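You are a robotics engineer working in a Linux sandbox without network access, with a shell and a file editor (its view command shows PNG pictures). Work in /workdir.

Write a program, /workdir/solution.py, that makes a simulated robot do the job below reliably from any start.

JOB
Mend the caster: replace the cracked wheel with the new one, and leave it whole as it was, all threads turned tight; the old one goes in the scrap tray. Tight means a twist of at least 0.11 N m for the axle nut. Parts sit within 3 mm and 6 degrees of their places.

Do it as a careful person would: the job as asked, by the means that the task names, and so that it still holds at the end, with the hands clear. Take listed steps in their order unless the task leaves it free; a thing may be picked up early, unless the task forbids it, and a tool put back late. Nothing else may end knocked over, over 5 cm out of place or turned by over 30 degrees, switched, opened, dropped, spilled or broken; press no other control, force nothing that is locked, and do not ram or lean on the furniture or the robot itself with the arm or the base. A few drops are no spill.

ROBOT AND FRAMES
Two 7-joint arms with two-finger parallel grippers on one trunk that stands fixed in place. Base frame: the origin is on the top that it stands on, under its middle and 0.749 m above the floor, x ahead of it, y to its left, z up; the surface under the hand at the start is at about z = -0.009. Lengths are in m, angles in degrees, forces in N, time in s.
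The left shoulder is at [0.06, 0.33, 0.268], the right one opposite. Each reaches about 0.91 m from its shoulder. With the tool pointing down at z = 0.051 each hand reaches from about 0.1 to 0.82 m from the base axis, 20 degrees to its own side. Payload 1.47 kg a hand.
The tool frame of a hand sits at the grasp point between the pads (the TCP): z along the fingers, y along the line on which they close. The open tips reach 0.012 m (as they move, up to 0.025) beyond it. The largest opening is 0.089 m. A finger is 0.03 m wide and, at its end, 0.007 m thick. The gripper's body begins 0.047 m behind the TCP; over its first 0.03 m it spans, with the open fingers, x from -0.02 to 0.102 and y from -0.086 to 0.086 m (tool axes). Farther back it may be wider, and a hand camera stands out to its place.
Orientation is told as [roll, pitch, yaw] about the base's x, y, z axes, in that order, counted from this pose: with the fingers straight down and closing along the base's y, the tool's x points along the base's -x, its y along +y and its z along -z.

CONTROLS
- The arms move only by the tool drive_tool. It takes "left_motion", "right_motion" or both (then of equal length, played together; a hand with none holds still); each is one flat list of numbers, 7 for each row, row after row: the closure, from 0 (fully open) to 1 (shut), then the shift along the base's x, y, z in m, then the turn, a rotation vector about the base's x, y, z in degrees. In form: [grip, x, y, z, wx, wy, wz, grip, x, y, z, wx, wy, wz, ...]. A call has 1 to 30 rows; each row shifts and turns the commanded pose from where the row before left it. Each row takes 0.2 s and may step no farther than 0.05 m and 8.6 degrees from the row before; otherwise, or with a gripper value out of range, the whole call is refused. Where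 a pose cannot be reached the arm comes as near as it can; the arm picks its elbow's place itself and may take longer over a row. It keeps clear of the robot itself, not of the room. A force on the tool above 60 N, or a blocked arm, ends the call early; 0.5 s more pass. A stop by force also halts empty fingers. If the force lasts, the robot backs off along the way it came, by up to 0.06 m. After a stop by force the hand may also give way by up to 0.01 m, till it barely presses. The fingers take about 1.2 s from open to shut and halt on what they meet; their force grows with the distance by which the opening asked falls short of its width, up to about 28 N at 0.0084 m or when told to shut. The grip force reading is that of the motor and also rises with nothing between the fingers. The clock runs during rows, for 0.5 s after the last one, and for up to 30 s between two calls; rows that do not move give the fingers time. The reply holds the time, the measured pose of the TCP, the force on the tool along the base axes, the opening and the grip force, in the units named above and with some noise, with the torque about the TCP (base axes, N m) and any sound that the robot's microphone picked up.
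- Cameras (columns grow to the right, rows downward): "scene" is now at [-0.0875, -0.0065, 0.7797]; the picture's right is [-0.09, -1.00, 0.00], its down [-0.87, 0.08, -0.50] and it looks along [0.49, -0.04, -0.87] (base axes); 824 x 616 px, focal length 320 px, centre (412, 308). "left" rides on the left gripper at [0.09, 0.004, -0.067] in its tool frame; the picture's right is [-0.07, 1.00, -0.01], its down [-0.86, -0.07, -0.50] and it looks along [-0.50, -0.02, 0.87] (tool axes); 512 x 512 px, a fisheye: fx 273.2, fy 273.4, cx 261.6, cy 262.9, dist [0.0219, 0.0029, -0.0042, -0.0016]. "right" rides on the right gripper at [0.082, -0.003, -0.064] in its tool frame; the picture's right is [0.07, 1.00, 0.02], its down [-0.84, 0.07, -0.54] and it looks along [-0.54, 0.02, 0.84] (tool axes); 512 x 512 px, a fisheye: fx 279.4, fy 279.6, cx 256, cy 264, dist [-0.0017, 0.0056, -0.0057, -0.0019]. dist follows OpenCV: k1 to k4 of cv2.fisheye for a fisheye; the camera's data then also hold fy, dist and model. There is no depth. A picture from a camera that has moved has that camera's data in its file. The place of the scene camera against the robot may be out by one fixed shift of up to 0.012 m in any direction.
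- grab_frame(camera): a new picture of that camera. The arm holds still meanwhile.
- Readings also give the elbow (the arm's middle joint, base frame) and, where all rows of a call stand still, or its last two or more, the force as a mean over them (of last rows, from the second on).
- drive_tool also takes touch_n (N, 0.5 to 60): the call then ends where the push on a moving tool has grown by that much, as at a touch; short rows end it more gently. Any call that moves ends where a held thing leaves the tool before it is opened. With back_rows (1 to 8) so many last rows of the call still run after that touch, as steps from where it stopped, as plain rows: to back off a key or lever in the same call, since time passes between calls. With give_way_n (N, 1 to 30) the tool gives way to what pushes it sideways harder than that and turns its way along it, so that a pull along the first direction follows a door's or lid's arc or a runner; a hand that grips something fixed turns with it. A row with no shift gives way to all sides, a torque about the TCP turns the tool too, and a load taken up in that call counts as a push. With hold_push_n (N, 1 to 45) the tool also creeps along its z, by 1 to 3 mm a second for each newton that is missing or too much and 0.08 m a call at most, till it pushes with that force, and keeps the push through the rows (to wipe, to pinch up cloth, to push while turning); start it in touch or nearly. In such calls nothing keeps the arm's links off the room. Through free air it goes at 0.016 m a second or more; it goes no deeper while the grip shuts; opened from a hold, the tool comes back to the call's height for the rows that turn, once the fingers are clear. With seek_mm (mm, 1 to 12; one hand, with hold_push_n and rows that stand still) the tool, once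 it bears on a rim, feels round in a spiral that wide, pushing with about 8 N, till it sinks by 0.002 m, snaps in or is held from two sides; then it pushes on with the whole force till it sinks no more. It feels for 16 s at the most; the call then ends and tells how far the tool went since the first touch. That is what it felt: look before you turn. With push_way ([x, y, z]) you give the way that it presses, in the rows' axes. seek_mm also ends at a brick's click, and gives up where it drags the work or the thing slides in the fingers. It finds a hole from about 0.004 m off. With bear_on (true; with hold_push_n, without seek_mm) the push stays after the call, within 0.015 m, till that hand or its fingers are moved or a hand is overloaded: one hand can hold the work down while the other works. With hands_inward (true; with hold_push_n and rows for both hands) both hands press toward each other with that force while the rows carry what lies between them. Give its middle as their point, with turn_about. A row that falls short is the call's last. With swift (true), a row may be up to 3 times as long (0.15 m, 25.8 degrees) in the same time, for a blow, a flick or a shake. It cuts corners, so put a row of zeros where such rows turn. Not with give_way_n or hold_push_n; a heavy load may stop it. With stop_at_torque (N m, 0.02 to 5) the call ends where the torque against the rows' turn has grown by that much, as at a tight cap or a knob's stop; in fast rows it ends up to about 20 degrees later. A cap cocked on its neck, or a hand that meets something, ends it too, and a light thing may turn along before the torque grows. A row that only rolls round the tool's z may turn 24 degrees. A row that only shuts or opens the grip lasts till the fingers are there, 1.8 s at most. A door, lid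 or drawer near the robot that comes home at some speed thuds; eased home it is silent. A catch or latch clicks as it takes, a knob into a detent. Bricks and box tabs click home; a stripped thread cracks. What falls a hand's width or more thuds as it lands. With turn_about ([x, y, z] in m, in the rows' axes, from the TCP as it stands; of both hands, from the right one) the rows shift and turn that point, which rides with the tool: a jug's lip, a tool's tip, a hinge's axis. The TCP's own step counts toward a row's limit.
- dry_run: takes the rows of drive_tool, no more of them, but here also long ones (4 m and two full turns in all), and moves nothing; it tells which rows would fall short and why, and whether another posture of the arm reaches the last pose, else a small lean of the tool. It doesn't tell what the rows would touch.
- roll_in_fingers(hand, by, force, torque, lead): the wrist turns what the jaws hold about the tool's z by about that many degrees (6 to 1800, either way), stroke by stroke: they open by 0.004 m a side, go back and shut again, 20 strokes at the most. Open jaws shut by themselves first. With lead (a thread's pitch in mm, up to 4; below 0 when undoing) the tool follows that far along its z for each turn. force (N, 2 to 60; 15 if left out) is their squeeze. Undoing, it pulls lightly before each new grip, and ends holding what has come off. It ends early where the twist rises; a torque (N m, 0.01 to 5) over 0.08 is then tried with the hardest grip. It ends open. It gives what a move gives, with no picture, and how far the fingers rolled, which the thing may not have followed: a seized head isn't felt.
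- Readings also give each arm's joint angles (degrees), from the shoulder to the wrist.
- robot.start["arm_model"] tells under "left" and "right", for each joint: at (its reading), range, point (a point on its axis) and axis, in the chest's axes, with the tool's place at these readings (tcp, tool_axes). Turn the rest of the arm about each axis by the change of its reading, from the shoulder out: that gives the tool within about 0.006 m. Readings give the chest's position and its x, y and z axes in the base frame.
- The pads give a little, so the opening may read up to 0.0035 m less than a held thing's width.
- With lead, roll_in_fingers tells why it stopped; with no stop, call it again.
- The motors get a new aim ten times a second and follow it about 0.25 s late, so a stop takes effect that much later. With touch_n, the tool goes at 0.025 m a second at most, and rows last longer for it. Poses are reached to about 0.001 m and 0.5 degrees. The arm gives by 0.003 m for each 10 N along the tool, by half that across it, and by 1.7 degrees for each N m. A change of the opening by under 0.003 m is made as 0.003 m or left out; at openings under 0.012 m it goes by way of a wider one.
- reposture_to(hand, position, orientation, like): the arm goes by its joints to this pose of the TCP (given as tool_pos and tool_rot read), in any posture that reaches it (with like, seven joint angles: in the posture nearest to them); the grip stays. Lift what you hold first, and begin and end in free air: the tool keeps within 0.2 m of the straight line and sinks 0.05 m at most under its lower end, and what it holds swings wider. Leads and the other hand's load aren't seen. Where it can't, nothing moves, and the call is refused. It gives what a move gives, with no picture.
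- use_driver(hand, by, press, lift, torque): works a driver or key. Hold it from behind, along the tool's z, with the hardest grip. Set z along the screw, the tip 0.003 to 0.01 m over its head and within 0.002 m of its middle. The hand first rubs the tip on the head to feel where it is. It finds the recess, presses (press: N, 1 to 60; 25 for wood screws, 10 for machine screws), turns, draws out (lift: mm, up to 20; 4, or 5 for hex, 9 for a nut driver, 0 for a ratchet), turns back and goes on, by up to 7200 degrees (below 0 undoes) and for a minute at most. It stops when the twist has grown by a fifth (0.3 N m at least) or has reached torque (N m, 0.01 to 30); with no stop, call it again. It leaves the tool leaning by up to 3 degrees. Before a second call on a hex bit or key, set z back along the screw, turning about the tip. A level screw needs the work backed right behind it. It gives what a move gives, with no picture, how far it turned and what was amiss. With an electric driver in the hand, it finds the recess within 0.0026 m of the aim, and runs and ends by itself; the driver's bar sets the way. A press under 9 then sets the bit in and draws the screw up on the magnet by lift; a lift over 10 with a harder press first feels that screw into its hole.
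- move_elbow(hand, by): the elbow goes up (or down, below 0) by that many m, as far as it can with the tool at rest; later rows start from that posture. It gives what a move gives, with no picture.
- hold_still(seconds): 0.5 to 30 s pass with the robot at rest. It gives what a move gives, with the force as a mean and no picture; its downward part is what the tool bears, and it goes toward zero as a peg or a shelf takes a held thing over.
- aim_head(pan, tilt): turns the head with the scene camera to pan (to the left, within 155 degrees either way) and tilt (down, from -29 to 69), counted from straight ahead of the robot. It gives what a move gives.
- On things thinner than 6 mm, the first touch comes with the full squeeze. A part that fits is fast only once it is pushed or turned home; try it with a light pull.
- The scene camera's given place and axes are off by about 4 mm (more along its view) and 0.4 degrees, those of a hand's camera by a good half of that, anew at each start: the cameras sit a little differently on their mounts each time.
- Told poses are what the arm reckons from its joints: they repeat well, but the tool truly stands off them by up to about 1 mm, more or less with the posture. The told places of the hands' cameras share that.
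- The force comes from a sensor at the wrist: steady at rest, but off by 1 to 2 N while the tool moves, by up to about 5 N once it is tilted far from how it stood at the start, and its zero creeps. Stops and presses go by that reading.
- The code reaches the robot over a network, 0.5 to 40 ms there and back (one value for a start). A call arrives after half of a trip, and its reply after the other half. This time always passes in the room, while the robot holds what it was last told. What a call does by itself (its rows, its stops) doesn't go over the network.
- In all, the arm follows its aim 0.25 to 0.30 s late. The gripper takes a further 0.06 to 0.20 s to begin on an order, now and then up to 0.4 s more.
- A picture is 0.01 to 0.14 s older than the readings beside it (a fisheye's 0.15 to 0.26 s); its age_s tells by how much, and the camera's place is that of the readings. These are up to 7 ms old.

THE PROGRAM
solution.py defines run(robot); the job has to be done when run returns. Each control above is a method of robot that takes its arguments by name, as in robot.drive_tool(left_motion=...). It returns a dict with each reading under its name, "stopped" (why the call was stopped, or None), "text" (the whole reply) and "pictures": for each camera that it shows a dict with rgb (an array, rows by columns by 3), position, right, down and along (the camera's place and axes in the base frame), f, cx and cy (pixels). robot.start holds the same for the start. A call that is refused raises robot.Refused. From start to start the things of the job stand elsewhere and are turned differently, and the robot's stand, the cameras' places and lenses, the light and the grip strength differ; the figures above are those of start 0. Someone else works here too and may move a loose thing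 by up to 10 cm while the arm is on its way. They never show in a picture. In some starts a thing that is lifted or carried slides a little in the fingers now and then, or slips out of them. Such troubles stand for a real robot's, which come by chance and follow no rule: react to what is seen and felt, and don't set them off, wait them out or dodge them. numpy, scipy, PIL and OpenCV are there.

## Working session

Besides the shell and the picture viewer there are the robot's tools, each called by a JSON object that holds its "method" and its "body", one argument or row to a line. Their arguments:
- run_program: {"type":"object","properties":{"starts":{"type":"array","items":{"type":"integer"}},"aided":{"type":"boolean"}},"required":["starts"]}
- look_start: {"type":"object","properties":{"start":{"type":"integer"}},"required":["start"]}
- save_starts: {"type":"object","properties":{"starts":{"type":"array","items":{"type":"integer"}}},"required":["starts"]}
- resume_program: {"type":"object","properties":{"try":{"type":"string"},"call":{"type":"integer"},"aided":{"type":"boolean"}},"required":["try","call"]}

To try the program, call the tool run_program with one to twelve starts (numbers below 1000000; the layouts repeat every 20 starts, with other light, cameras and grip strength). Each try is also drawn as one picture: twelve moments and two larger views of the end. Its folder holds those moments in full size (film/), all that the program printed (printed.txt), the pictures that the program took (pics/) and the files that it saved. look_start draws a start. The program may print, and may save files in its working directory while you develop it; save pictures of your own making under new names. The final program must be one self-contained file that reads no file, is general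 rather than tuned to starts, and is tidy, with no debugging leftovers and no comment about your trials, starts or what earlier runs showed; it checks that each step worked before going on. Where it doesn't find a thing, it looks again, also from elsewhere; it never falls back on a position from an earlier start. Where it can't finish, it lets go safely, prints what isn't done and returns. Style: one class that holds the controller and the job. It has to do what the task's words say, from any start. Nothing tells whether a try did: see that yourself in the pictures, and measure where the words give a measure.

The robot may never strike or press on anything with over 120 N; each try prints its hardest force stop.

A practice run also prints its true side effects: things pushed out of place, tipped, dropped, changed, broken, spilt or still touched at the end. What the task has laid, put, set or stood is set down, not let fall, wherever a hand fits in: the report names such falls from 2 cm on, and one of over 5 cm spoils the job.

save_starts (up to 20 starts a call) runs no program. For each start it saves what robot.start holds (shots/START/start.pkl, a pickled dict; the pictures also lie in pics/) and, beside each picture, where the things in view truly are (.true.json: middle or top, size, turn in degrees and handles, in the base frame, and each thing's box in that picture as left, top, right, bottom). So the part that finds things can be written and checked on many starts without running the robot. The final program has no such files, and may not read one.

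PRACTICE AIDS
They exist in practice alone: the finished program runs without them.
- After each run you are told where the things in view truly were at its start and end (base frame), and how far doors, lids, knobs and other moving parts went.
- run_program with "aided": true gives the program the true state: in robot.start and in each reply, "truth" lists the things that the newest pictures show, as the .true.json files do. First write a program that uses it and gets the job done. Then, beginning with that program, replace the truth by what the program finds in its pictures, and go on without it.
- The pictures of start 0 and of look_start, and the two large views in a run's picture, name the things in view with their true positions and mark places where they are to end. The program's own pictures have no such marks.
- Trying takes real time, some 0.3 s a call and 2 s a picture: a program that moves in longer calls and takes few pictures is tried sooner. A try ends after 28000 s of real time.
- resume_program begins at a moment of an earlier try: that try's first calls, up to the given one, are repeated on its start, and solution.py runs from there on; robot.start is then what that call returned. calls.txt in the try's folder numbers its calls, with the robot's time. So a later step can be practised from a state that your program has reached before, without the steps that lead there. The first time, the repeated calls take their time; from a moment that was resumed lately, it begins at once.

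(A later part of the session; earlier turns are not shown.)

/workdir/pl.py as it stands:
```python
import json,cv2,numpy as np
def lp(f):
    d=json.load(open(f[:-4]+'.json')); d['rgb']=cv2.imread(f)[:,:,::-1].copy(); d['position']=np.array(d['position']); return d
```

```bash
cd /workdir && sed -n 420,820p sol.py
```

```text
            try:
                if mishap:
                    print(f"Trying again to {title}: {mishap}.")
                if mishap and part:
                    self.recover(part, mishap)
                return step(part) if part else step()
            except (Trouble, self.robot.Refused) as trouble:
                if isinstance(mishap, Lost) and isinstance(trouble, Lost):
                    break
                mishap = trouble
        raise mishap

    def recover(self, part, mishap):
        """Leaves the hand empty, and the part either on the axle or upright on the table and within reach."""
        too_far = isinstance(mishap, OutOfReach) and not self.held and self.hand == self.worker
        if self.held:
            self.set_down(self.free_spot(part), self.table)
        if part.place is None:
            return
        if too_far:
            self.take_up_station(OTHER[self.worker])
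            self.pass_back(part, self.worker)
        elif distance(part.place, self.axis) < 0.08 and self.grip_on_axle(part):
            self.release(on_axle=True)
        else:
            self.retrieve(part)

    def survey(self):
        self.take_up_station(self.hand)
        found = {}
        for pan, tilt in ((0, 64), (30, 60), (-30, 60), (0, 45)):
            self.reply = self.robot.aim_head(pan=pan, tilt=tilt)
            picture = self.scene()
            for finder in (find_caster, find_new_wheel, find_tray):
                if found.get(finder) is None:
                    found[finder] = finder(picture, self.table)
            if all(place is not None for place in found.values()):
                break
            self.fold(self.hand, 80, 0.36)
        else:
            raise Trouble("the caster, the new wheel or the tray is not to be seen")
        self.axis, self.new_wheel.place, self.tray = found.values()
        self.clutter = find_clutter(picture, self.table)
        self.map_tall_things()
        if distance(self.axis, SHOULDER[self.hand]) < 0.3:
            self.worker = OTHER[self.worker]
            self.take_up_station(self.worker)
        self.fold(self.hand, -20, 0.36)
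        self.work_yaw = self.azimuth(self.axis) + 180

    def measure_caster(self):
        """Feels the height of the table and of the cap, and finds the line of the axle by sight and by grip."""
        self.set_opening(0)
        self.travel(self.free_spot(self.cap), self.table + 0.02)
        self.move(z=self.table + 0.05)
        self.table = self.feel_height(self.table - 0.025)
        seen_from_afar = self.axis.copy()
        self.sight_axis()
        self.set_opening(0)
        self.move(self.axis, self.table + CAP_TOP + 0.036)
        size = (self.feel_height(self.table + CAP_TOP - 0.012) - self.table) / CAP_TOP
        if abs(size - 1) > 0.09:
            raise Trouble("the top of the cap was not felt")
        self.size = size
        if not self.grip_on_axle(self.cap, 90):
            raise Trouble("the cap is not where it was seen")
        self.release(on_axle=True)
        self.scene_error += seen_from_afar - self.axis
        self.new_wheel.place -= seen_from_afar - self.axis

    def take_off(self, part):
        self.fetch(part)
        self.park(part)

    def scrap(self, wheel):
        """Lays the wheel in the tray, unless it was left there, and looks whether it lies there."""
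        if wheel.place is None or distance(wheel.place, self.tray) > 0.02:
            self.fetch(wheel)
            self.tray = self.look_for_tray()
            self.set_down(self.tray, self.table + TRAY_FLOOR)
        self.go_over(wheel)
        grid = square_grid(wheel.place, 0.08, 0.002)
        colours, _ = plan_view(self.hand_picture(), grid, self.table + TRAY_RIM)
        share = yellow(*channels(colours))[abs(distance(grid, wheel.place) - 0.07) < 0.004].mean()
        log('YELLOW', share)
        if share < 0.5:
            raise Trouble(f"the tray is not seen round the {wheel.name}")

    def fit(self, part):
        if part.place is not None:
            self.pick_up(part)
            self.slip_on(part)
        if part is self.nut:
            self.tighten()
        elif self.held:
            self.release(on_axle=True)
        if not self.is_home(part):
            self.pull_off(part)
            raise Trouble(f"the {part.name} did not go home")

    def let_go(self):
        """Sets down whatever is still held on what lies under it."""
        if self.held:
            self.move(z=self.table + self.hang - 0.005, step=0.003, touch=4)
            self.release()

    def withdraw(self):
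        for step in (self.let_go, self.draw_back):
            try:
                step()
            except (Trouble, self.robot.Refused) as trouble:
                print(f"While taking the hand away: {trouble}.")

    # ------------------------------------------------------------------ work on the axle

    def level(self, height):
        """The z of a nominal height on the caster."""
        return self.table + height * self.size

    def fetch(self, part):
        if part.place is None:
            self.pull_off(part)
        else:
            self.pick_up(part)

    def grip_on_axle(self, part, turn=0):
        """Takes hold of the part at its seat. The cap draws the hand to the axle's middle, which tells its line."""
        self.travel(self.axis, self.level(part.seat), [self.work_yaw + turn * SIDE[self.hand]], self.gap_for(part))
        if not self.grip(part, self.axis, self.level(part.seat)):
            return False
        if part is self.cap:
            across = tool_axes(self.yaw)[1]
            self.axis = self.axis + across * (across @ (self.tcp[:2] - self.axis))
        return True

    def pull_off(self, part):
        if not self.grip_on_axle(part):
            raise Trouble(f"the {part.name} was not felt on the axle")
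        if part is self.nut:
            self.unscrew()
        self.move(z=self.aim[2] + 0.016, step=0.003)
        self.move(z=self.travel_height, step=0.008)

    def unscrew(self):
        self.held = None
        for _ in range(6):
            self.reply = self.robot.roll_in_fingers(hand=self.hand, by=-1800, lead=-NUT_PITCH_MM, force=28, torque=0.6)
            self.aim = self.tcp
            if "come off" in self.stop:
                self.held, self.opening = self.nut, 0
                return
            self.opening = self.gap
            if self.aim[2] - self.hang > self.level(AXLE_TOP) - 0.004:
                break
        raise Trouble("the nut did not come off")

    def tighten(self):
        if not self.held and not self.grip_on_axle(self.nut):
            raise Trouble("the nut was not felt on the axle")
        self.held = self.nut.place = None
        for _ in range(5):
            self.reply = self.robot.roll_in_fingers(hand=self.hand, by=1800, lead=NUT_PITCH_MM, force=25,
                                                    torque=NUT_TORQUE)
            self.aim, self.opening = self.tcp, self.gap
            if "torque asked for" in self.stop:
                return
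        raise Trouble("the nut did not get tight")

    def slip_on(self, part):
        """Lowers the held part over the axle as far as it goes by itself, feeling for the way wherever it catches."""
        in_line = self.axis - self.offset * tool_axes(self.work_yaw)[0]
        seated = self.level(part.seat) + self.hang
        self.travel(in_line, seated, [self.work_yaw])
        self.move(z=self.level(AXLE_TOP) + self.hang + 0.007, step=0.005, touch=4)
        self.settle(in_line)
        for seek in (2, 2, 4, 2, None):
            self.move(z=seated - 0.004, step=0.002, touch=4)
            if self.tcp[2] < seated + part.slack:
                break
            if seek is None:
                raise Trouble(f"the {part.name} would not go onto the axle")
            self.drive([self.row()] * 6, hold_push_n=5, seek_mm=seek)
            self.aim = self.tcp
        if part is self.new_wheel:
            self.move(z=self.aim[2] + 0.001)
            self.move(in_line, turn=0)
            self.settle(in_line)
            self.move(z=seated - 0.004, step=0.001, touch=3)

    def coax_bearing(self, turn):
        """Centres the wheel and eases it round under the bearing, which sinks into its pocket as the two line up."""
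        if self.grip_on_axle(self.new_wheel, turn):
            share = np.linspace(0, 1, 31)
            path = (0.0014 * np.sin(np.pi * share) * heading(1620 * share)).T
            self.drive([self.row((*shift, 0)) for shift in np.diff(path, axis=0)])
            self.release(on_axle=True)

    def proud(self, part):
        """How far the top of a part on the axle stands above where it belongs, as the finger tips feel it."""
        top = self.level(part.seat + part.height)
        opening = 0 if part is self.cap else max(0.0132, part.width - 0.01) * self.size
        self.move(z=max(self.aim[2], top + part.slack + 0.005 + tip_reach(opening)), step=0.01)
        self.move(self.axis, turn=0, opening=opening)
        self.set_opening(opening)
        return self.feel_height(top - 0.004) - top

    def is_home(self, part):
        """Tells whether a part sits fully on its seat, after helping it there if need be."""
        if part is self.cap:
            return self.snap_cap()
        for turn in (90, 0, 90, 0) if part is self.bearing else ():
            if self.proud(part) < SEAT_TOLERANCE:
                return True
            self.coax_bearing(turn)
        for force in () if part is self.nut else (20, 42):
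            if self.proud(part) < SEAT_TOLERANCE:
                return True
            self.press(force)
        return self.proud(part) < SEAT_TOLERANCE

    def snap_cap(self):
        self.proud(self.cap)
        for force in (20, 32, 45):
            if "snap" in self.press(force):
                break
        return self.proud(self.cap) < SEAT_TOLERANCE

    # ------------------------------------------------------------------ work on the table

    def park(self, part):
        self.set_down(self.free_spot(part), self.table)
        seen, _ = self.close_look(part)
        if part is not self.cap:
            self.camera_errors[self.hand].append(self.camera_error + tool_axes(self.yaw) @ (seen - part.place))

    def set_down(self, place, floor):
        self.travel(place, floor + self.hang)
        self.move(z=floor + self.hang + 0.05)
        touched = (self.move(z=floor + self.hang + 0.008, step=0.005, touch=3)
                   or self.move(z=floor + self.hang - 0.008, step=0.001, touch=2.5))
        if not touched or self.tcp[2] - self.hang > floor + 0.015:
            raise Trouble(f"the place for the {self.held.name} is not free")
        self.release()

    def pick_up(self, part):
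        yaw = self.go_over(part)
        self.move(part.place, self.table + part.height + 0.037, wrap(yaw - self.yaw))
        if not self.grip(part, part.place, self.table):
            raise Trouble(f"the fingers missed the {part.name}")
        self.rise()

    def go_over(self, part):
        """Brings the open hand close over a part on the table; gives the yaw to take it with."""
        for _ in range(3):
            self.travel(part.place, self.table + part.grip + 0.024, opening=self.gap_for(part))
            seen, yaw = self.close_look(part)
            moved = distance(seen, part.place)
            if moved > (0.002 if part is self.cap else 0.001):
                part.place = seen
            if moved < 0.005:
                return yaw
        raise Trouble(f"the {part.name} does not stay where it is seen")

    def free_spot(self, part, *more_hands):
        """The spot within reach and nearest to the axle that has room for the part and for the hand."""
        grid = map_grid(MAP_CELL)
        margins = [room_map(self.clutter_now()) - max(part.radius + 0.02, part.width / 2 + 0.045),
                   self.head_room - 0.125, distance(grid, self.axis) - 0.17, distance(grid, 0) - 0.18]
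        margins += [np.interp(distance(grid, SHOULDER[hand]), [0, 0.28, 0.62, 0.69, 1], [-0.28, 0, 0, -0.015, -1])
                    for hand in (self.hand, *more_hands)]
        margins += [distance(grid, other.place) - part.radius - other.radius - 0.04
                    for other in self.parts if other is not part and other.place is not None]
        return peak(20 * np.minimum(margins, 0).sum(0) - distance(grid, self.axis), grid)[0]

    # ------------------------------------------------------------------ parts that have fallen or been moved

    def retrieve(self, part):
        """Finds a part, however it lies, and sees to it that it stands upright with room for the hand."""
        expected, tried = None, []
        for _ in range(10):
            middle, axis = self.search(part)
            if expected is not None and part.hollow and abs(axis[2]) < 0.5:
                axis *= np.sign(axis @ expected)
            moved = distance(middle[:2], part.place) > 0.01
            part.place = middle[:2]
            standing = axis[2] > 0.98 and self.lift_of(part, middle, UP) < 0.007
            roomy = read_map(room_map(self.clutter), part.place) > 0.04 and distance(part.place, self.axis) > 0.14
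            if standing and (expected is not None or moved and (roomy or part is self.new_wheel)):
                return
            tried = [] if moved else tried
            slant = self.grip_stray(part, middle, axis, tried)
            if self.held and part is self.guard and abs(slant) > 140:
                return self.turn_over(part)
            if self.held:
                expected, tried = self.stand_up(part, slant), []
        raise Trouble(f"the {part.name} could not be stood up again")

    def grip_stray(self, part, middle, axis, tried):
        """Tries to take a part across its level diameter, with a yaw not yet tried.

        Gives the angle by which the part's axis leans toward the -x of the tool, which is left upright.
        """
        tilt, toward = np.degrees([np.arccos(np.clip(axis[2], -1, 1)), np.arctan2(axis[1], axis[0])])
        flat = abs(tilt - 90) > (82 if part.is_wheel else 60)
        yaws = self.roomy_yaws(middle[:2], np.arange(0, 360, 15) if flat else toward + np.array([0, 180]))
        if not flat and part.hollow:
            yaws = [toward + 180, toward]
        yaws = [yaw for yaw in yaws if all(abs(wrap((yaw - other) * (1 + flat))) > 40 for other in tried)]
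        self.travel(middle[:2], middle[2] + 0.02, yaws, self.gap_for(part))
        tried.append(self.yaw)
        slant = np.degrees(np.arctan2(axis[:2] @ heading(self.yaw), axis[2]))
        half_height = part.half_height(axis) * self.size
        if part.is_wheel:
            lean, off_centre, depth = np.clip(slant, -30, 45), 0, 0
        else:
            lean = -15 if part is self.cap and tilt > 150 else 0
            off_centre, depth = 0.008 * (part is not self.guard), min(half_height + 0.003, 0.008)
        self.lean(lean)
        self.move(middle[:2] + (off_centre - 0.025 * heading(lean)[1]) * tool_axes(self.yaw)[0])
        self.move(z=middle[2] - depth + tip_reach(part.width), step=0.003, touch=3)
        self.move(z=self.aim[2] + 0.0003 + tip_reach(part.width) - tip_reach(self.opening))
        if self.aim[2] - tip_reach(part.width) < middle[2] + half_height:
            self.clasp(part, middle[:2], middle[2] - half_height)
        if self.held and self.move(z=self.aim[2] + 0.015, step=0.002, touch=10):
            self.release()
        self.rise()
        self.lean(-lean)
        return slant - lean

    def stand_up(self, part, slant):
        """Sets the held part down with the tool leaning so as to right it; gives the way that its axis then points."""
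        needed = (15 - slant) % (360 if part.hollow else 180) - 15
        lean = min(needed, MOST_LEAN) if 35 < needed < (200 if part.hollow else 125) else 0
        spot = self.free_spot(part)
        self.travel(spot, self.table + 0.02, self.roomy_yaws(spot, leaning=lean > 0), lean=lean)
        self.move(z=self.table + 0.06 + self.hang)
        self.lean(lean)
        self.move(z=self.table + 0.01, step=0.002, touch=2.5)
        self.release()
        self.move(z=self.table + 0.1, step=0.01)
        self.lean(-lean)
        upward, sideways = heading(slant + lean)
        return np.array([*sideways * heading(self.yaw), upward])

    # ------------------------------------------------------------------ help from the other arm

    def turn_over(self, part):
        """Passes the held part to the other hand, fingers facing fingers, and has that one set it down."""
        giver, taker = self.hand, OTHER[self.hand]
        self.draw_back()
        for hand, outward in ((giver, 0), (taker, 120), (taker, 0)):
            self.fold(hand, outward, 0.4)
        for hand, side in SIDE.items():
            self.reply = self.robot.reposture_to(hand=hand, position=[0.36, 0.06 * side, 0.43],
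                                                 orientation=[-90 * side, 135 * side, 0])
        apart = self.hang + self.usual_hang(part) - part.height * self.size
        way = self.tcp + [0, SIDE[taker] * apart, 0] - self.reply[f"{taker}_tool_pos"]
        self.shift_other_hand(0, way)
        self.shift_other_hand(1, np.zeros(3))
        if abs(self.reply[f"{taker}_finger_gap"] - self.gap) < 0.003:
            self.hand, self.hang = taker, self.usual_hang(part)
        self.shift_other_hand(0, np.array([0, -0.15 * SIDE[self.hand], 0]))
        self.fold(OTHER[self.hand], 0, 0.4)
        self.fold_both()
        self.pass_back(part, giver)

    def shift_other_hand(self, closure, way):
        count = int(np.ceil(np.linalg.norm(way) / 0.006))
        rows = [[closure, 0, 0, 0, 0, 0, 0]] + [[closure, *way / count, 0, 0, 0] for _ in range(count)]
        self.reply = self.robot.drive_tool(**{f"{OTHER[self.hand]}_motion": floats(rows)})

    def pass_back(self, part, worker):
        """Puts a part where both arms reach it, and leaves the job to the given one."""
        try:
            self.insist(f"bring the {part.name} within reach", self.bring_within_reach, part)
        finally:
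            self.let_go()
            self.take_up_station(worker)

    def bring_within_reach(self, part):
        if not self.held:
            self.pick_up(part)
        self.set_down(self.free_spot(part, OTHER[self.hand]), self.table)

    # ------------------------------------------------------------------ looking

    def scene(self):
        picture = self.robot.grab_frame(camera="scene")["pictures"]["scene"]
        return dict(picture, position=np.array(picture["position"]) - [*self.scene_error, 0])

    @property
    def camera_error(self):
        errors = self.camera_errors[self.hand]
        return np.median(errors, axis=0) if errors else np.zeros(2)

    def hand_picture(self):
        self.reply = self.robot.hold_still(seconds=0.5)
        picture = self.robot.grab_frame(camera=self.hand)["pictures"][self.hand]
        return dict(picture, position=np.array(picture["position"]) - [*self.camera_error @ tool_axes(self.yaw), 0])

    def clutter_now(self):
```

```bash
cd /workdir && sed -n 820,1200p sol.py; cat mkd.sh; cat dev.py; cat ed.py
```

```text
    def clutter_now(self):
        """What stood on the table at the start and what has come since; the largest patch, the arm, is left out."""
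        clutter = find_clutter(self.scene(), self.table)
        labels, _ = ndimage.label(clutter)
        return self.clutter | clutter & (labels != np.argmax(np.bincount(labels[clutter])))

    def map_tall_things(self):
        """Takes every large patch that is neither table nor a thing of the job for something tall."""
        grid = map_grid(MAP_CELL)
        patches = ndimage.binary_closing(np.pad(self.clutter, 3, "edge"), iterations=3)[3:-3, 3:-3]
        for place, radius in ((self.tray, 0.11), (self.axis, 0.075), (self.new_wheel.place, 0.07)):
            patches &= distance(grid, place) > radius
        self.head_room = np.maximum(room_map(room_map(~patches) > 0.065) - 0.075, 0)

    def sight_axis(self):
        """Looks at the guard with the hand at two yaws, which tells the axle from the camera's own error."""
        equations, sightings = [], []
        for yaw in (self.work_yaw, self.work_yaw + 90 * SIDE[self.hand]):
            self.travel(self.axis, self.level(CAP_TOP), [yaw], 0.05)
            cell = 0.0004
            grid = square_grid(self.axis, 0.07, cell)
            colours, seen = plan_view(self.hand_picture(), grid, self.level(self.guard.seat + self.guard.height))
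            radii = self.guard.radius / cell * np.arange(0.9, 1.11, 0.02)
            redness = ring_mean(red(*channels(colours)), 0.016 / cell, 0.025 / cell)
            place, score = peak(np.max(list(circle_fits(colours, seen, radii)), 0) * ramp(redness, 0.2, 0.5), grid)
            if score < 0.35:
                self.survey()
                raise Trouble("the guard was not seen from above")
            equations.append(np.hstack([np.eye(2), tool_axes(self.yaw).T]))
            sightings.append(place)
        solution = np.linalg.solve(np.vstack(equations), np.hstack(sightings))
        self.axis = solution[:2]
        self.camera_errors[self.hand] = [self.camera_error + solution[2:]]

    def match(self, picture, part, centre, reach, cell):
        """The best place for the part within reach of the centre, and how well it fits there, from 0 to 1."""
        grid = square_grid(centre, reach + 1.1 * part.radius, cell)
        fits = []
        for height, radii in sorted(part.circles.items()):
            colours, seen = plan_view(picture, grid, self.table + height * self.size)
            fits += circle_fits(colours, seen, np.array(radii) * self.size / cell)
        score = np.exp(np.log(np.maximum(fits, 0.05)).mean(0)) * (distance(grid, centre) < reach)
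        score *= part.colour(*channels(ring_mean(colours, 0.0055 / cell, 0.8 * part.radius / cell)))
        for other in self.parts:
            if other is not part and other.place is not None:
                score *= distance(grid, other.place) > 0.015
        return peak(score, grid)

    def close_look(self, part):
        """The place of the part under the hand, and the nearest yaw that lays the pads on a nut's flats."""
        self.move(z=self.table + part.height + part.radius + 0.055)
        picture = self.hand_picture()
        place, score = self.match(picture, part, self.aim[:2], 0.03, 0.0004)
        if score < (0.4 if part.colour in (black, blue) else 0.6):
            raise NotSeen(f"the {part.name} does not stand where it was")
        if part is not self.nut:
            return place, self.yaw
        grid = square_grid(place, 0.012, 0.0004)
        slopes = gradients(plan_view(picture, grid, self.table + part.height * self.size)[0])
        slopes = slopes[abs(distance(grid, place) - 0.0087) < 0.0015]
        flat = np.angle((abs(slopes) ** 2 * np.exp(6j * np.angle(slopes))).sum(), deg=True) / 6
        return place, self.yaw + wrap(6 * (flat - 90 - self.yaw)) / 6

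    def search(self, part):
        """The middle and the axis of a loose part, looked for all over the table from its last place outward."""
        grid = map_grid(MAP_CELL)
        stands = grid[(self.head_room > 0.12) & (abs(distance(grid, SHOULDER[self.hand]) - 0.49) < 0.2)
                      & (distance(grid, 0) > 0.19) & (distance(grid, SHOULDER[OTHER[self.hand]]) > 0.21)]
        unseen = np.vstack([part.place, grid[self.head_room > 0.02]])
        while len(unseen):
            centre = nearest(unseen, part.place)
            unseen = unseen[distance(unseen, centre) > 0.17]
            try:
                for reach in (0.14, 0.02):
                    pictures = self.stereo_pair(nearest(stands, centre), centre)
                    middle, axis = self.find_pose(part, pictures, centre, reach)
                    centre = middle[:2]
                return middle, axis
            except (NotSeen, OutOfReach):
                continue
        raise Lost(f"the {part.name} is nowhere to be seen")

    def stereo_pair(self, stand, target):
        """Two hand pictures side by side, which look toward the target rather than away from it."""
        sideways = [self.azimuth(stand) - 90, self.azimuth(stand) + 90]
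        self.travel(stand, yaws=sorted(sideways, key=lambda yaw: heading(yaw) @ (stand - target) > 0.03),
                    opening=FULL_GAP)
        first = self.hand_picture()
        self.travel(stand + 0.09 * unit(SHOULDER[self.hand] - stand), yaws=[self.yaw])
        return first, self.hand_picture()

    def find_pose(self, part, pictures, centre, reach):
        """The middle and the axis with which a part best fits the pictures, within reach of the centre."""
        room = room_map(self.clutter)
        taken = [other.place for other in self.parts if other is not part and other.place is not None]

        def likelihood(middles, axes):
            """Small parts are easily mistaken, so one counts for more where it rests squarely on the bare table."""
            lift = self.lift_of(part, middles, axes)
            if part.radius > 0.02:
                return 0.8 * (lift > -0.008)
            askew = axes[:, 2] * distance(axes[:, :2], 0)
            at_rest = np.exp(-(lift / 0.007) ** 2 - (askew / 0.25) ** 2) * (read_map(room, middles[:, :2]) > 0)
            vacant = np.all([distance(middles[:, :2], place) > 0.014 for place in (self.axis, *taken)], 0)
            return (0.72 + 0.28 * at_rest) * (lift > -0.008) * vacant

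        random, count = np.random.default_rng(0), int(1.2e6 * reach)
        axes = unit(random.normal(size=(count, 3)) * random.choice([(1, 1, 0), (1, 1, 1), (1, 1, 50)], count))
        heights = self.table + part.half_height(axes) * self.size + 0.075 * random.random(count) ** 4
        middles = np.column_stack([centre + random.uniform(-reach, reach, (count, 2)), heights])
        judges = [pose_judge(picture, part, self.size) for picture in pictures]
        middle, axis, score = best_pose(judges, likelihood, middles, axes, pictures[0]["position"])
        if score < (0.52 if part.colour is steel else 0.42):
            raise NotSeen(f"the {part.name} is not to be seen here")
        pose = middle[None], axis[None]
        middle = middle - UP * min(self.lift_of(part, middle, axis), 0)
        upside_down = part.hollow and sum(judge(*pose, part.hollow) - 0.7 * judge(*pose) for judge in judges)[0] > 0
        return middle, axis * np.sign(axis[2]) * (-1 if upside_down else 1)

    def lift_of(self, part, middle, axis):
        """How far above the table the part's lowest point is in this pose."""
        return middle[..., 2] - part.half_height(axis) * self.size - self.table

    def look_for_tray(self):
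        tray = find_tray(self.scene(), self.table)
        if tray is None:
            self.travel(SHOULDER[self.hand] + [0.36, 0])
            tray = find_tray(self.scene(), self.table)
        if tray is None:
            raise Trouble("the scrap tray is not to be seen")
        return tray

    # ------------------------------------------------------------------ the hand

    def gap_for(self, part):
        return part.width * self.size + 0.016

    def usual_hang(self, part):
        return part.grip * self.size + tip_reach(part.width * self.size)

    def set_opening(self, opening):
        self.opening = opening
        self.drive([self.row()])

    def grip(self, part, middle, foot):
        """Lowers the open fingers round an upright part and shuts them; tells whether they hold it."""
        z = foot + self.usual_hang(part)
        self.move(z=min(self.aim[2], foot + part.height * self.size + tip_reach(self.opening) + 0.012))
        self.move(z=z, step=0.003, touch=3)
        return self.tcp[2] < z + 0.003 and self.clasp(part, middle, foot)

    def clasp(self, part, middle, foot):
        """Shuts the fingers; tells whether they hold something of the part's width."""
        self.set_opening(0)
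        if abs(self.gap - part.width * self.size) > 0.003:
            self.set_opening(self.gap_for(part))
            return False
        self.held, self.hang = part, self.tcp[2] - foot
        self.offset = tool_axes(self.yaw)[0] @ (middle - self.tcp[:2])
        return True

    def release(self, on_axle=False):
        part, self.held = self.held, None
        part.place = None if on_axle else self.tcp[:2] + self.offset * tool_axes(self.yaw)[0]
        self.set_opening(self.gap_for(part))

    def feel_height(self, lowest):
        """Lowers the finger tips till they touch, and gives the z at which they do."""
        reach = tip_reach(self.opening)
        if not self.move(z=lowest + reach, step=0.0012, touch=2.5):
            raise Trouble("the finger tips met nothing where they should")
        return self.tcp[2] - reach

    def press(self, force):
        """Presses down with the finger tips and lifts them off again; gives the robot's report of the press."""
        self.drive([self.row()] * 6, hold_push_n=force)
        report = self.reply["text"]
        self.drive([self.row((0, 0, 0.001 + 0.0001 * force))] * 3)
        self.aim = self.tcp
        return report

    # ------------------------------------------------------------------ the arm

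    @property
    def tcp(self):
        return np.array(self.reply[f"{self.hand}_tool_pos"])

    @property
    def yaw(self):
        return self.reply[f"{self.hand}_tool_rot"][2]

    @property
    def gap(self):
        return self.reply[f"{self.hand}_finger_gap"]

    @property
    def stop(self):
        return self.reply.get("stopped") or ""

    @property
    def travel_height(self):
        return max(self.table + 0.172, self.level(AXLE_TOP) + 0.015 + (self.hang if self.held else 0))

    def azimuth(self, place):
        x, y = place[:2] - SHOULDER[self.hand]
        return np.degrees(np.arctan2(y, x))

    def row(self, shift=(0, 0, 0), turn=(0, 0, 0)):
        return [np.clip(1 - self.opening / FULL_GAP, 0, 1), *shift, *turn]

    def drive(self, rows, **options):
        """Plays rows with the working hand; tells whether a touch ended them."""
        self.reply = self.robot.drive_tool(**{f"{self.hand}_motion": floats(rows)}, **options)
        touched = "as much as was asked" in self.stop
        if "out of reach" in self.reply["text"]:
            fault = OutOfReach(f"the {self.hand} arm fell short")
        else:
            fault = self.stop and Trouble(f"a move was cut short ({self.stop})")
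        if fault and not touched and "seek_mm" not in options:
            self.reply = self.robot.hold_still(seconds=1)
            self.aim = self.tcp
            self.check_hold()
            raise fault
        self.check_hold()
        return touched

    def check_hold(self):
        part = self.held
        if part and self.gap < part.width * self.size - 0.005:
            self.aim = self.tcp
            self.held, part.place = None, self.tcp[:2]
            self.set_opening(self.gap_for(part))
            raise Trouble(f"the {part.name} slipped out of the fingers")

    def move(self, xy=None, z=None, turn=None, opening=None, step=0.035, touch=None):
        """Moves the TCP in a straight line; with touch, stops at that force and tells whether it did.

        With a turn about the vertical, even of zero, a tool that has come to lean is set upright as well.
        """
        target = np.array([*(self.aim[:2] if xy is None else xy), self.aim[2] if z is None else z])
        shift, turns = target - self.aim, np.zeros(3)
        if turn is not None:
            roll, pitch, yaw = self.reply[f"{self.hand}_tool_rot"]
            lean = roll * heading(yaw) + pitch * heading(yaw + 90)
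            turns = np.array([*-lean * (np.linalg.norm(lean) > 0.45), turn])
        if opening is not None:
            self.opening = opening
        count = int(np.ceil(max(distance(shift, 0) / step, abs(shift[2]) / SAFE_STEP, distance(turns, 0) / 8, 1)))
        for done in range(0, count, 30):
            rows = [self.row(shift / count, turns / count)] * min(30, count - done)
            if self.drive(rows, **({"touch_n": touch} if touch else {})):
                self.aim = np.array([*target[:2], self.tcp[2]])
                return True
        self.aim = target + (0.3 * (self.tcp - target) if xy is None else 0)
        return False

    def settle(self, xy):
        """Brings the TCP closely over a point. The arm leaves out tiny steps, so each one rides on a short lift."""
        for lift in (0.002, -0.002) * 3:
            error = self.tcp[:2] - xy
            if np.linalg.norm(error) < 0.0004:
                return
            self.aim[:2] = xy + 0.6 * error
            self.move(xy, self.aim[2] + lift)

    def over(self, place):
        """The point at travel height over a place, or as near to that as the stretched arm comes."""
        z, outward = self.travel_height, place - SHOULDER[self.hand]
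        limit = 0.07 + np.sqrt(0.649 ** 2 - (z - 0.021) ** 2)
        return np.array([*SHOULDER[self.hand] + outward * min(1, limit / np.linalg.norm(outward)), z])

    def rise(self):
        if self.aim[2] < self.travel_height - 0.002:
            on_axle = self.held and distance(self.aim[:2], self.axis) < 0.01
            self.move(self.over(self.aim[:2])[:2], self.travel_height, step=0.008 if on_axle else 0.025)

    def lean(self, angle):
        """Tips the tool about the line of its pads; above zero, with its upper end toward its -x."""
        count = int(np.ceil(abs(angle) / 8))
        if count:
            self.drive([self.row(turn=(*tool_axes(self.yaw)[1] * angle / count, 0))] * count)

    def travel(self, place, lowest=None, yaws=None, opening=None, lean=0):
        """Goes over a place at a safe height, with the first of the yaws at which the hand can then go down."""
        self.rise()
        if distance(place, SHOULDER[self.hand]) < FULL_REACH:
            yaws = yaws or self.roomy_yaws(place)
            legs = self.plan(place, lowest, yaws, lean)
            if legs is None:
                self.straighten()
                legs = self.plan(place, lowest, yaws, lean)
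            for stop, turn in legs or ():
                self.move(stop[:2], stop[2], turn, opening, step=0.025 if self.held else 0.035)
            if legs:
                return
        raise OutOfReach(f"the {self.hand} arm does not reach {np.round(place, 2)}")

    def plan(self, place, lowest, yaws, lean):
        """Stops and turns that lead over a place, such that the hand can then lean and sink to the lowest z."""
        start, end = self.aim, self.over(place)
        swing = wrap(self.azimuth(place) - self.azimuth(start))
        wrist = self.reply[f"{self.hand}_joint angles"][6] * SIDE[self.hand]
        for yaw in yaws:
            turn = wrap(wrist + yaw - self.yaw - swing) - wrist + swing
            if abs(turn) > 390:
                continue
            tip = (*lean * heading(yaw + 90), 0)
            descent = [] if lowest is None else [self.row([*place, lowest + 0.02] - end, tip), self.row((0, 0, -0.02))]
            for stops, turns in (([end], [turn]), ([start, end], [turn, 0]), ([end, end], [0, turn])):
                rows = [self.row(leg, (0, 0, angle)) for leg, angle in zip(np.diff([start, *stops], axis=0), turns)]
                verdict = self.robot.dry_run(**{f"{self.hand}_motion": floats(rows + descent)})["text"]
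                if "every row is in reach" in verdict:
                    return list(zip(stops, turns))
        return None

    def roomy_yaws(self, place, yaws=None, leaning=False):
        """Yaws for working low over a place: first those that keep the gripper clear and need little turning."""
        obstacles = self.clutter.copy()
        for part in self.parts:
            if part.place is not None and distance(part.place, place) > 0.02:
                obstacles |= distance(map_grid(MAP_CELL), part.place) < part.radius + 0.005
        room = np.clip(room_map(obstacles) - room_map(~obstacles), -0.015, 0.01)
        outlines = (LEANING_OUTLINE, LEANING_OUTLINE) if leaning else (BODY_OUTLINE, FINGER_OUTLINE)

        def cost(yaw):
            high, low = (place + outline @ tool_axes(yaw) for outline in outlines)
            near_tall = np.maximum(0.03 - read_map(self.head_room, high), 0).sum()
            near_axle = np.maximum(0.075 - distance(high, self.axis), 0).sum()
            return near_tall + 3 * near_axle - 0.2 * read_map(room, low).sum() + abs(wrap(yaw - self.yaw)) * 1e-5
        return sorted(self.yaw + np.arange(0, 360, 15) if yaws is None else yaws, key=cost)

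    def straighten(self):
        """Gives the arm its elbow-up posture back; it drifts out of that as it works."""
        radius = np.clip(distance(self.aim[:2], SHOULDER[self.hand]), 0.26, 0.45)
        self.move(SHOULDER[self.hand] + radius * heading(self.azimuth(self.aim)), 0.4, turn=0)
        self.fold(self.hand, -50, 0.34)
        self.move(z=self.travel_height)

    def fold(self, hand, outward, radius):
        """Holds an arm up, elbow high, turned by so many degrees to its own side."""
        azimuth, z = SIDE[hand] * outward, 0.45
        self.reply = self.robot.reposture_to(
            hand=hand, position=floats([*SHOULDER[hand] + radius * heading(azimuth), z]),
            orientation=floats([0, 0, wrap(azimuth + 180)]), like=floats(upright_joints(hand, azimuth, radius, z)))
        self.aim = self.tcp

    def draw_back(self):
        """Takes the hand up and in toward its shoulder, well clear of the work."""
        if self.aim[2] < 0.22 and self.head_room is not None:
            self.travel(SHOULDER[self.hand] + 0.34 * heading(-45 * SIDE[self.hand]))
        self.move(SHOULDER[self.hand] + 0.34 * heading(self.azimuth(self.aim)), 0.43)

    def fold_both(self):
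        """Turns the other arm to the back and holds the working arm ready."""
        for outward in (120, 172):
            self.fold(OTHER[self.hand], outward, 0.48)
        self.fold(self.hand, -20, 0.36)

    def take_up_station(self, hand):
        """Makes this arm the working arm."""
        for self.hand in (OTHER[hand], hand):
            self.aim, self.opening = self.tcp, self.gap
            self.draw_back()
        self.fold_both()


def run(robot):
    CasterRepair(robot).run()
cat sol.py dev.py | sed "s/if self.held and 'truth' in self.robot.start:/if False:/" > solution.py && python3 -c "import solution"


# ---- development wrapper
import sys, time, traceback, builtins
_LOG = open('log.txt', 'w', buffering=1)
def log(*a): builtins.print(*a, file=_LOG)
def print(*a): log('PRINT', *a); builtins.print(*[str(x)[:200] for x in a])
def _f(v):
    if isinstance(v, Part): return v.name
    if isinstance(v, dict): return 'pic'
    if isinstance(v, (tuple, list)): return '(' + ','.join(_f(x) for x in v) + ')'
    if isinstance(v, np.ndarray): return str(np.round(v, 4).tolist()) if v.size < 9 else 'arr'
    if isinstance(v, (float, np.floating)): return '%.4f' % v
    return str(v)
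class Proxy:
    def __init__(s, r): s.r = r; s.start = r.start; s.Refused = r.Refused; s.n = 0; s.job = None; s.T = {}; s.np = 0
    def __getattr__(s, name):
        def call(**kw):
            s.n += 1; L = getattr(s.r, name)(**kw); h = s.job.hand
            if name == 'dry_run':
                if 'every' not in L['text']: log('    #%d dry' % s.n, np.round(list(kw.values())[0], 3).tolist(), L['text'][:160].replace('\n', ' '))
            elif name == 'grab_frame':
                s.np += 1; log('    #%d pic %d' % (s.n, s.np), kw['camera'])
                for t in L.get('truth') or []:
                    c = t.get('centre', t.get('top')); key = t['name']
                    if key == 'wheel bearing' and .03 < c[2] < .05 and s.job.axis is not None and distance(c[:2], s.job.axis) < .02: continue
                    v = (np.array(c), t.get('tilt', 0))
                    if key not in s.T or distance(s.T[key][0], v[0]) > .0015 or abs(v[1] - s.T[key][1]) > 2: log('      T', key, c, 'yaw', t.get('yaw'), 'tilt', t.get('tilt'), t.get('foot_top_z'))
                    s.T[key] = v
            else:
                extra = [l for l in L['text'].split('\n') if l and not l.startswith(('left_', 'right_', 'clock', 'chest', 'head', 'stopped', 'right joints', 'left joints', 'left\'s', 'right\'s'))]
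                opt = {k: v for k, v in kw.items() if k in ('touch_n', 'hold_push_n', 'seek_mm', 'by', 'give_way_n')}
                log('    #%d' % s.n, name[:5], opt or '', 't', L['clock'], L[h + '_tool_pos'], L[h + '_tool_rot'], 'F', L[h + '_wrist_force'], 'M', L[h + '_moment'], 'g', L[h + '_finger_gap'], (L['stopped'] or '').replace('the force on the tool changed by as much as was asked', 'TOUCH').split('; the commanded')[0], extra or '')
            return L
        return call
def _trace(name):
    f = getattr(CasterRepair, name)
    def g(self, *a, **k):
        log('>', name, _f(a))
        r = f(self, *a, **k)
        if r is not None: log('<', name, _f(r))
        return r
    setattr(CasterRepair, name, g)
for _n in 'survey measure_caster take_off scrap fit recover grip slip_on is_home park set_down pick_up hand_over free_spot match close_look search look_for_tray feel_height tighten unscrew retrieve grip_stray stand_up find_pose straighten'.split():
    if hasattr(CasterRepair, _n): _trace(_n)
def make(robot):
    p = Proxy(robot); job = p.job = CasterRepair(p); return job
def state(job): log('STATE', 'table', _f(job.table), 'size', _f(job.size), 'axis', _f(job.axis), 'scene', _f(job.scene_error), 'cam', _f(job.camera_errors[job.hand]))
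def run(robot):
    job = make(robot)
    try: job.run()
    except Exception: print(traceback.format_exc()[-200:]); log(traceback.format_exc())
    state(job); builtins.print('t', job.reply['clock'])
_travel = CasterRepair.travel
def travel(self, *a, **k):
    r = _travel(self, *a, **k)
    if self.held and 'truth' in self.robot.start:
        for t in self.robot.grab_frame(camera=self.hand).get('truth') or []:
            if 'centre' in t and distance(t['centre'], self.tcp) < .045 and self.held.name in t['name']:
                d = tool_axes(self.yaw) @ (t['centre'][:2] - self.tcp[:2])
                log('HELD', self.held.name, 'dx %.1f dy %.1f dz %.1f' % ((d[0] - self.offset) * 1000, d[1] * 1000, (t['centre'][2] - self.held.height * self.size / 2 - self.tcp[2] + self.hang) * 1000), 'tilt', t['tilt'])
    return r
CasterRepair.travel = travel
import re
class Ed:
    def __init__(s,f='sol.py'): s.f=f; s.t=open(f).read()
    def rep(s,a,b):
        assert s.t.count(a)==1,(s.t.count(a),a); s.t=s.t.replace(a,b)
    def meth(s,name,new,ind='    '):
        m=re.search(r'^%sdef %s\(.*?\n(?=\n+%s\S|\n+\S)'%(ind,name,ind),s.t,re.S|re.M); assert m,name
        s.t=s.t[:m.start()]+new.strip('\n')+'\n'+s.t[m.end():] if new else s.t[:m.start()]+s.t[m.end():].lstrip('\n')
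    def save(s): open(s.f,'w').write(s.t); compile(s.t,s.f,'exec')
```

```bash
cd /workdir && ls runs | tail -20; cat rs.py; cat t7.py; grep -n "PRINT" runs/031_start13[01]/log.txt runs/031_start13[38]/log.txt | cut -c1-260
```

```text
029_start113
029_start114
029_start115
030_start116
030_start117
030_start118
030_start119
030_start125
030_start128
031_start130
031_start131
031_start132
031_start133
031_start134
031_start135
031_start136
031_start137
031_start138
031_start139
tmp
import sys,re
# compact story of rescues: rs.py dir part [maxlines]
d,part=sys.argv[1:3]; on=False; out=[]
for l in open(f'runs/{d}/log.txt'):
    l=l.strip().replace(', ',',')
    if l.startswith('INJECT '+part) or (len(sys.argv)>4 and sys.argv[4] in l): on=True
    if not on: continue
    m=re.match(r'#(\d+)',l)
    if m: n=m.group(1)
    if l.startswith('T ') and part in l: out.append('T'+re.search(r'\[.*?\]',l).group(0)+'t'+re.search(r'tilt (\w+)',l).group(1))
    elif l.startswith('< search'): 
        v=[float(x) for x in re.findall(r'-?[\d.]+(?:e-?\d+)?',l)]; out.append('\n#%s S[%.3f,%.3f,%.3f|%.2f,%.2f,%.2f]'%(n,*v))
    elif l.startswith('< grip_stray'): out.append('g%.0f'%float(l.split()[-1]))
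    elif l.startswith('> stand_up'): out.append('UP')
    elif l.startswith('> straighten'): out.append('STR')
    elif 'TOUCH' in l: out.append('tz'+re.search(r't [\d.]+ \[.*?,.*?,(.*?)\] \[.*?,(.*?),',l).expand(r'\1/\2'))
    elif 'stopped' in l: out.append(l[l.index('hand)')+6:][:40] if 'hand)' in l else l[-50:])
    elif l.startswith('RESULT'): out.append(l); break
print(d,part,'\n'.join(' '.join(out).split('\n')[:int(sys.argv[3]) if len(sys.argv)>3 else 6]))
import re,glob,os,sys,pickle
import numpy as np
from sol import *
import sol
from pl import lp
def cases(pat,name):
    for f in sorted(glob.glob(pat)):
        d=os.path.dirname(f); L=open(f).read().split('\n')
        st=[l for l in L if l.startswith('STATE')]
        if not st: continue
        tb,sz=[float(x) for x in re.search(r'table (\S+) size (\S+)',st[0]).groups()]
        fs=sorted((x for x in glob.glob(d+'/pics/*.png') if not os.path.basename(x).startswith('000')),key=lambda x:int(os.path.basename(x).split('_')[0]))
        n=0
        for i,l in enumerate(L):
            m=re.search(r'#\d+ pic (\d+)',l)
            if m: n=int(m.group(1))
            if l.startswith('> match (pic,'+name):
                yield d,lp(fs[n-1]),tb,sz,np.array(eval(re.search(r'\[.*?\]',l).group(0)))
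if __name__=='__main__':
  class R: start=pickle.load(open('shots/0/start.pkl','rb'))
  for name in ('cracked','new'):
    last=None;k=0
    for d,p,tb,sz,c in cases('runs/031*/log.txt',name):
        k=k+1 if d==last else 0; last=d
        if k>(1 if name=='cracked' else 0): continue
        j=CasterRepair(R); j.table,j.size=tb,sz; W=j.old_wheel if name=='cracked' else j.new_wheel; out=[]
        if name=='cracked': W.colour=steel
        for cell,circ in ((.0004,None),(.0008,None),(.001,None),(.0008,{.031:(.0139,.045),.016:(.06,)})):
            if circ: W.circles=circ
            pl,s=j.match(p,W,c,.03,cell); _,s2=j.match(p,W,c+[.05,.05],.03,cell); out.append('%5.1f %5.1f %.2f (%.2f)'%(*(pl-c)*1000,s,s2))
        print(d[-3:],name[:3],' | '.join(out))
runs/031_start130/log.txt:125:PRINT Trying again to take off the washer: the washer slipped out of the fingers.
runs/031_start130/log.txt:154:PRINT Trying again to take off the washer: the washer slipped out of the fingers.
runs/031_start130/log.txt:443:PRINT Trying again to take off the washer: the washer could not be stood up again.
runs/031_start130/log.txt:732:PRINT Trying again to take off the washer: the washer could not be stood up again.
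runs/031_start130/log.txt:1016:PRINT Trying again to take off the washer: the washer could not be stood up again.
runs/031_start130/log.txt:1124:PRINT Stopped, because the washer slipped out of the fingers. Not done: take off the washer; take off the spacer; take off the guard; take off the bearing; lay the cracked wheel in the scrap tray; fit the new wheel; fit the beari
runs/031_start131/log.txt:321:PRINT Trying again to lay the cracked wheel in the scrap tray: it found no way there; nothing moved.
runs/031_start131/log.txt:740:PRINT Trying again to lay the cracked wheel in the scrap tray: the cracked wheel could not be stood up again.
runs/031_start131/log.txt:1173:PRINT Trying again to lay the cracked wheel in the scrap tray: the cracked wheel could not be stood up again.
runs/031_start131/log.txt:1606:PRINT Trying again to lay the cracked wheel in the scrap tray: the cracked wheel could not be stood up again.
runs/031_start131/log.txt:2039:PRINT Trying again to lay the cracked wheel in the scrap tray: the cracked wheel could not be stood up again.
runs/031_start131/log.txt:2472:PRINT Stopped, because the cracked wheel could not be stood up again. Not done: lay the cracked wheel in the scrap tray; fit the new wheel; fit the bearing; fit the guard; fit the spacer; fit the washer; fit the nut; fit the cap;
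runs/031_start133/log.txt:301:PRINT Trying again to fit the new wheel: the new wheel would not go onto the axle.
runs/031_start133/log.txt:441:PRINT Trying again to fit the bearing: the bearing slipped out of the fingers.
runs/031_start133/log.txt:748:PRINT The caster is mended and the cracked wheel lies in the scrap tray.
runs/031_start138/log.txt:296:PRINT Trying again to fit the new wheel: the new wheel would not go onto the axle.
runs/031_start138/log.txt:636:PRINT The caster is mended and the cracked wheel lies in the scrap tray.
```

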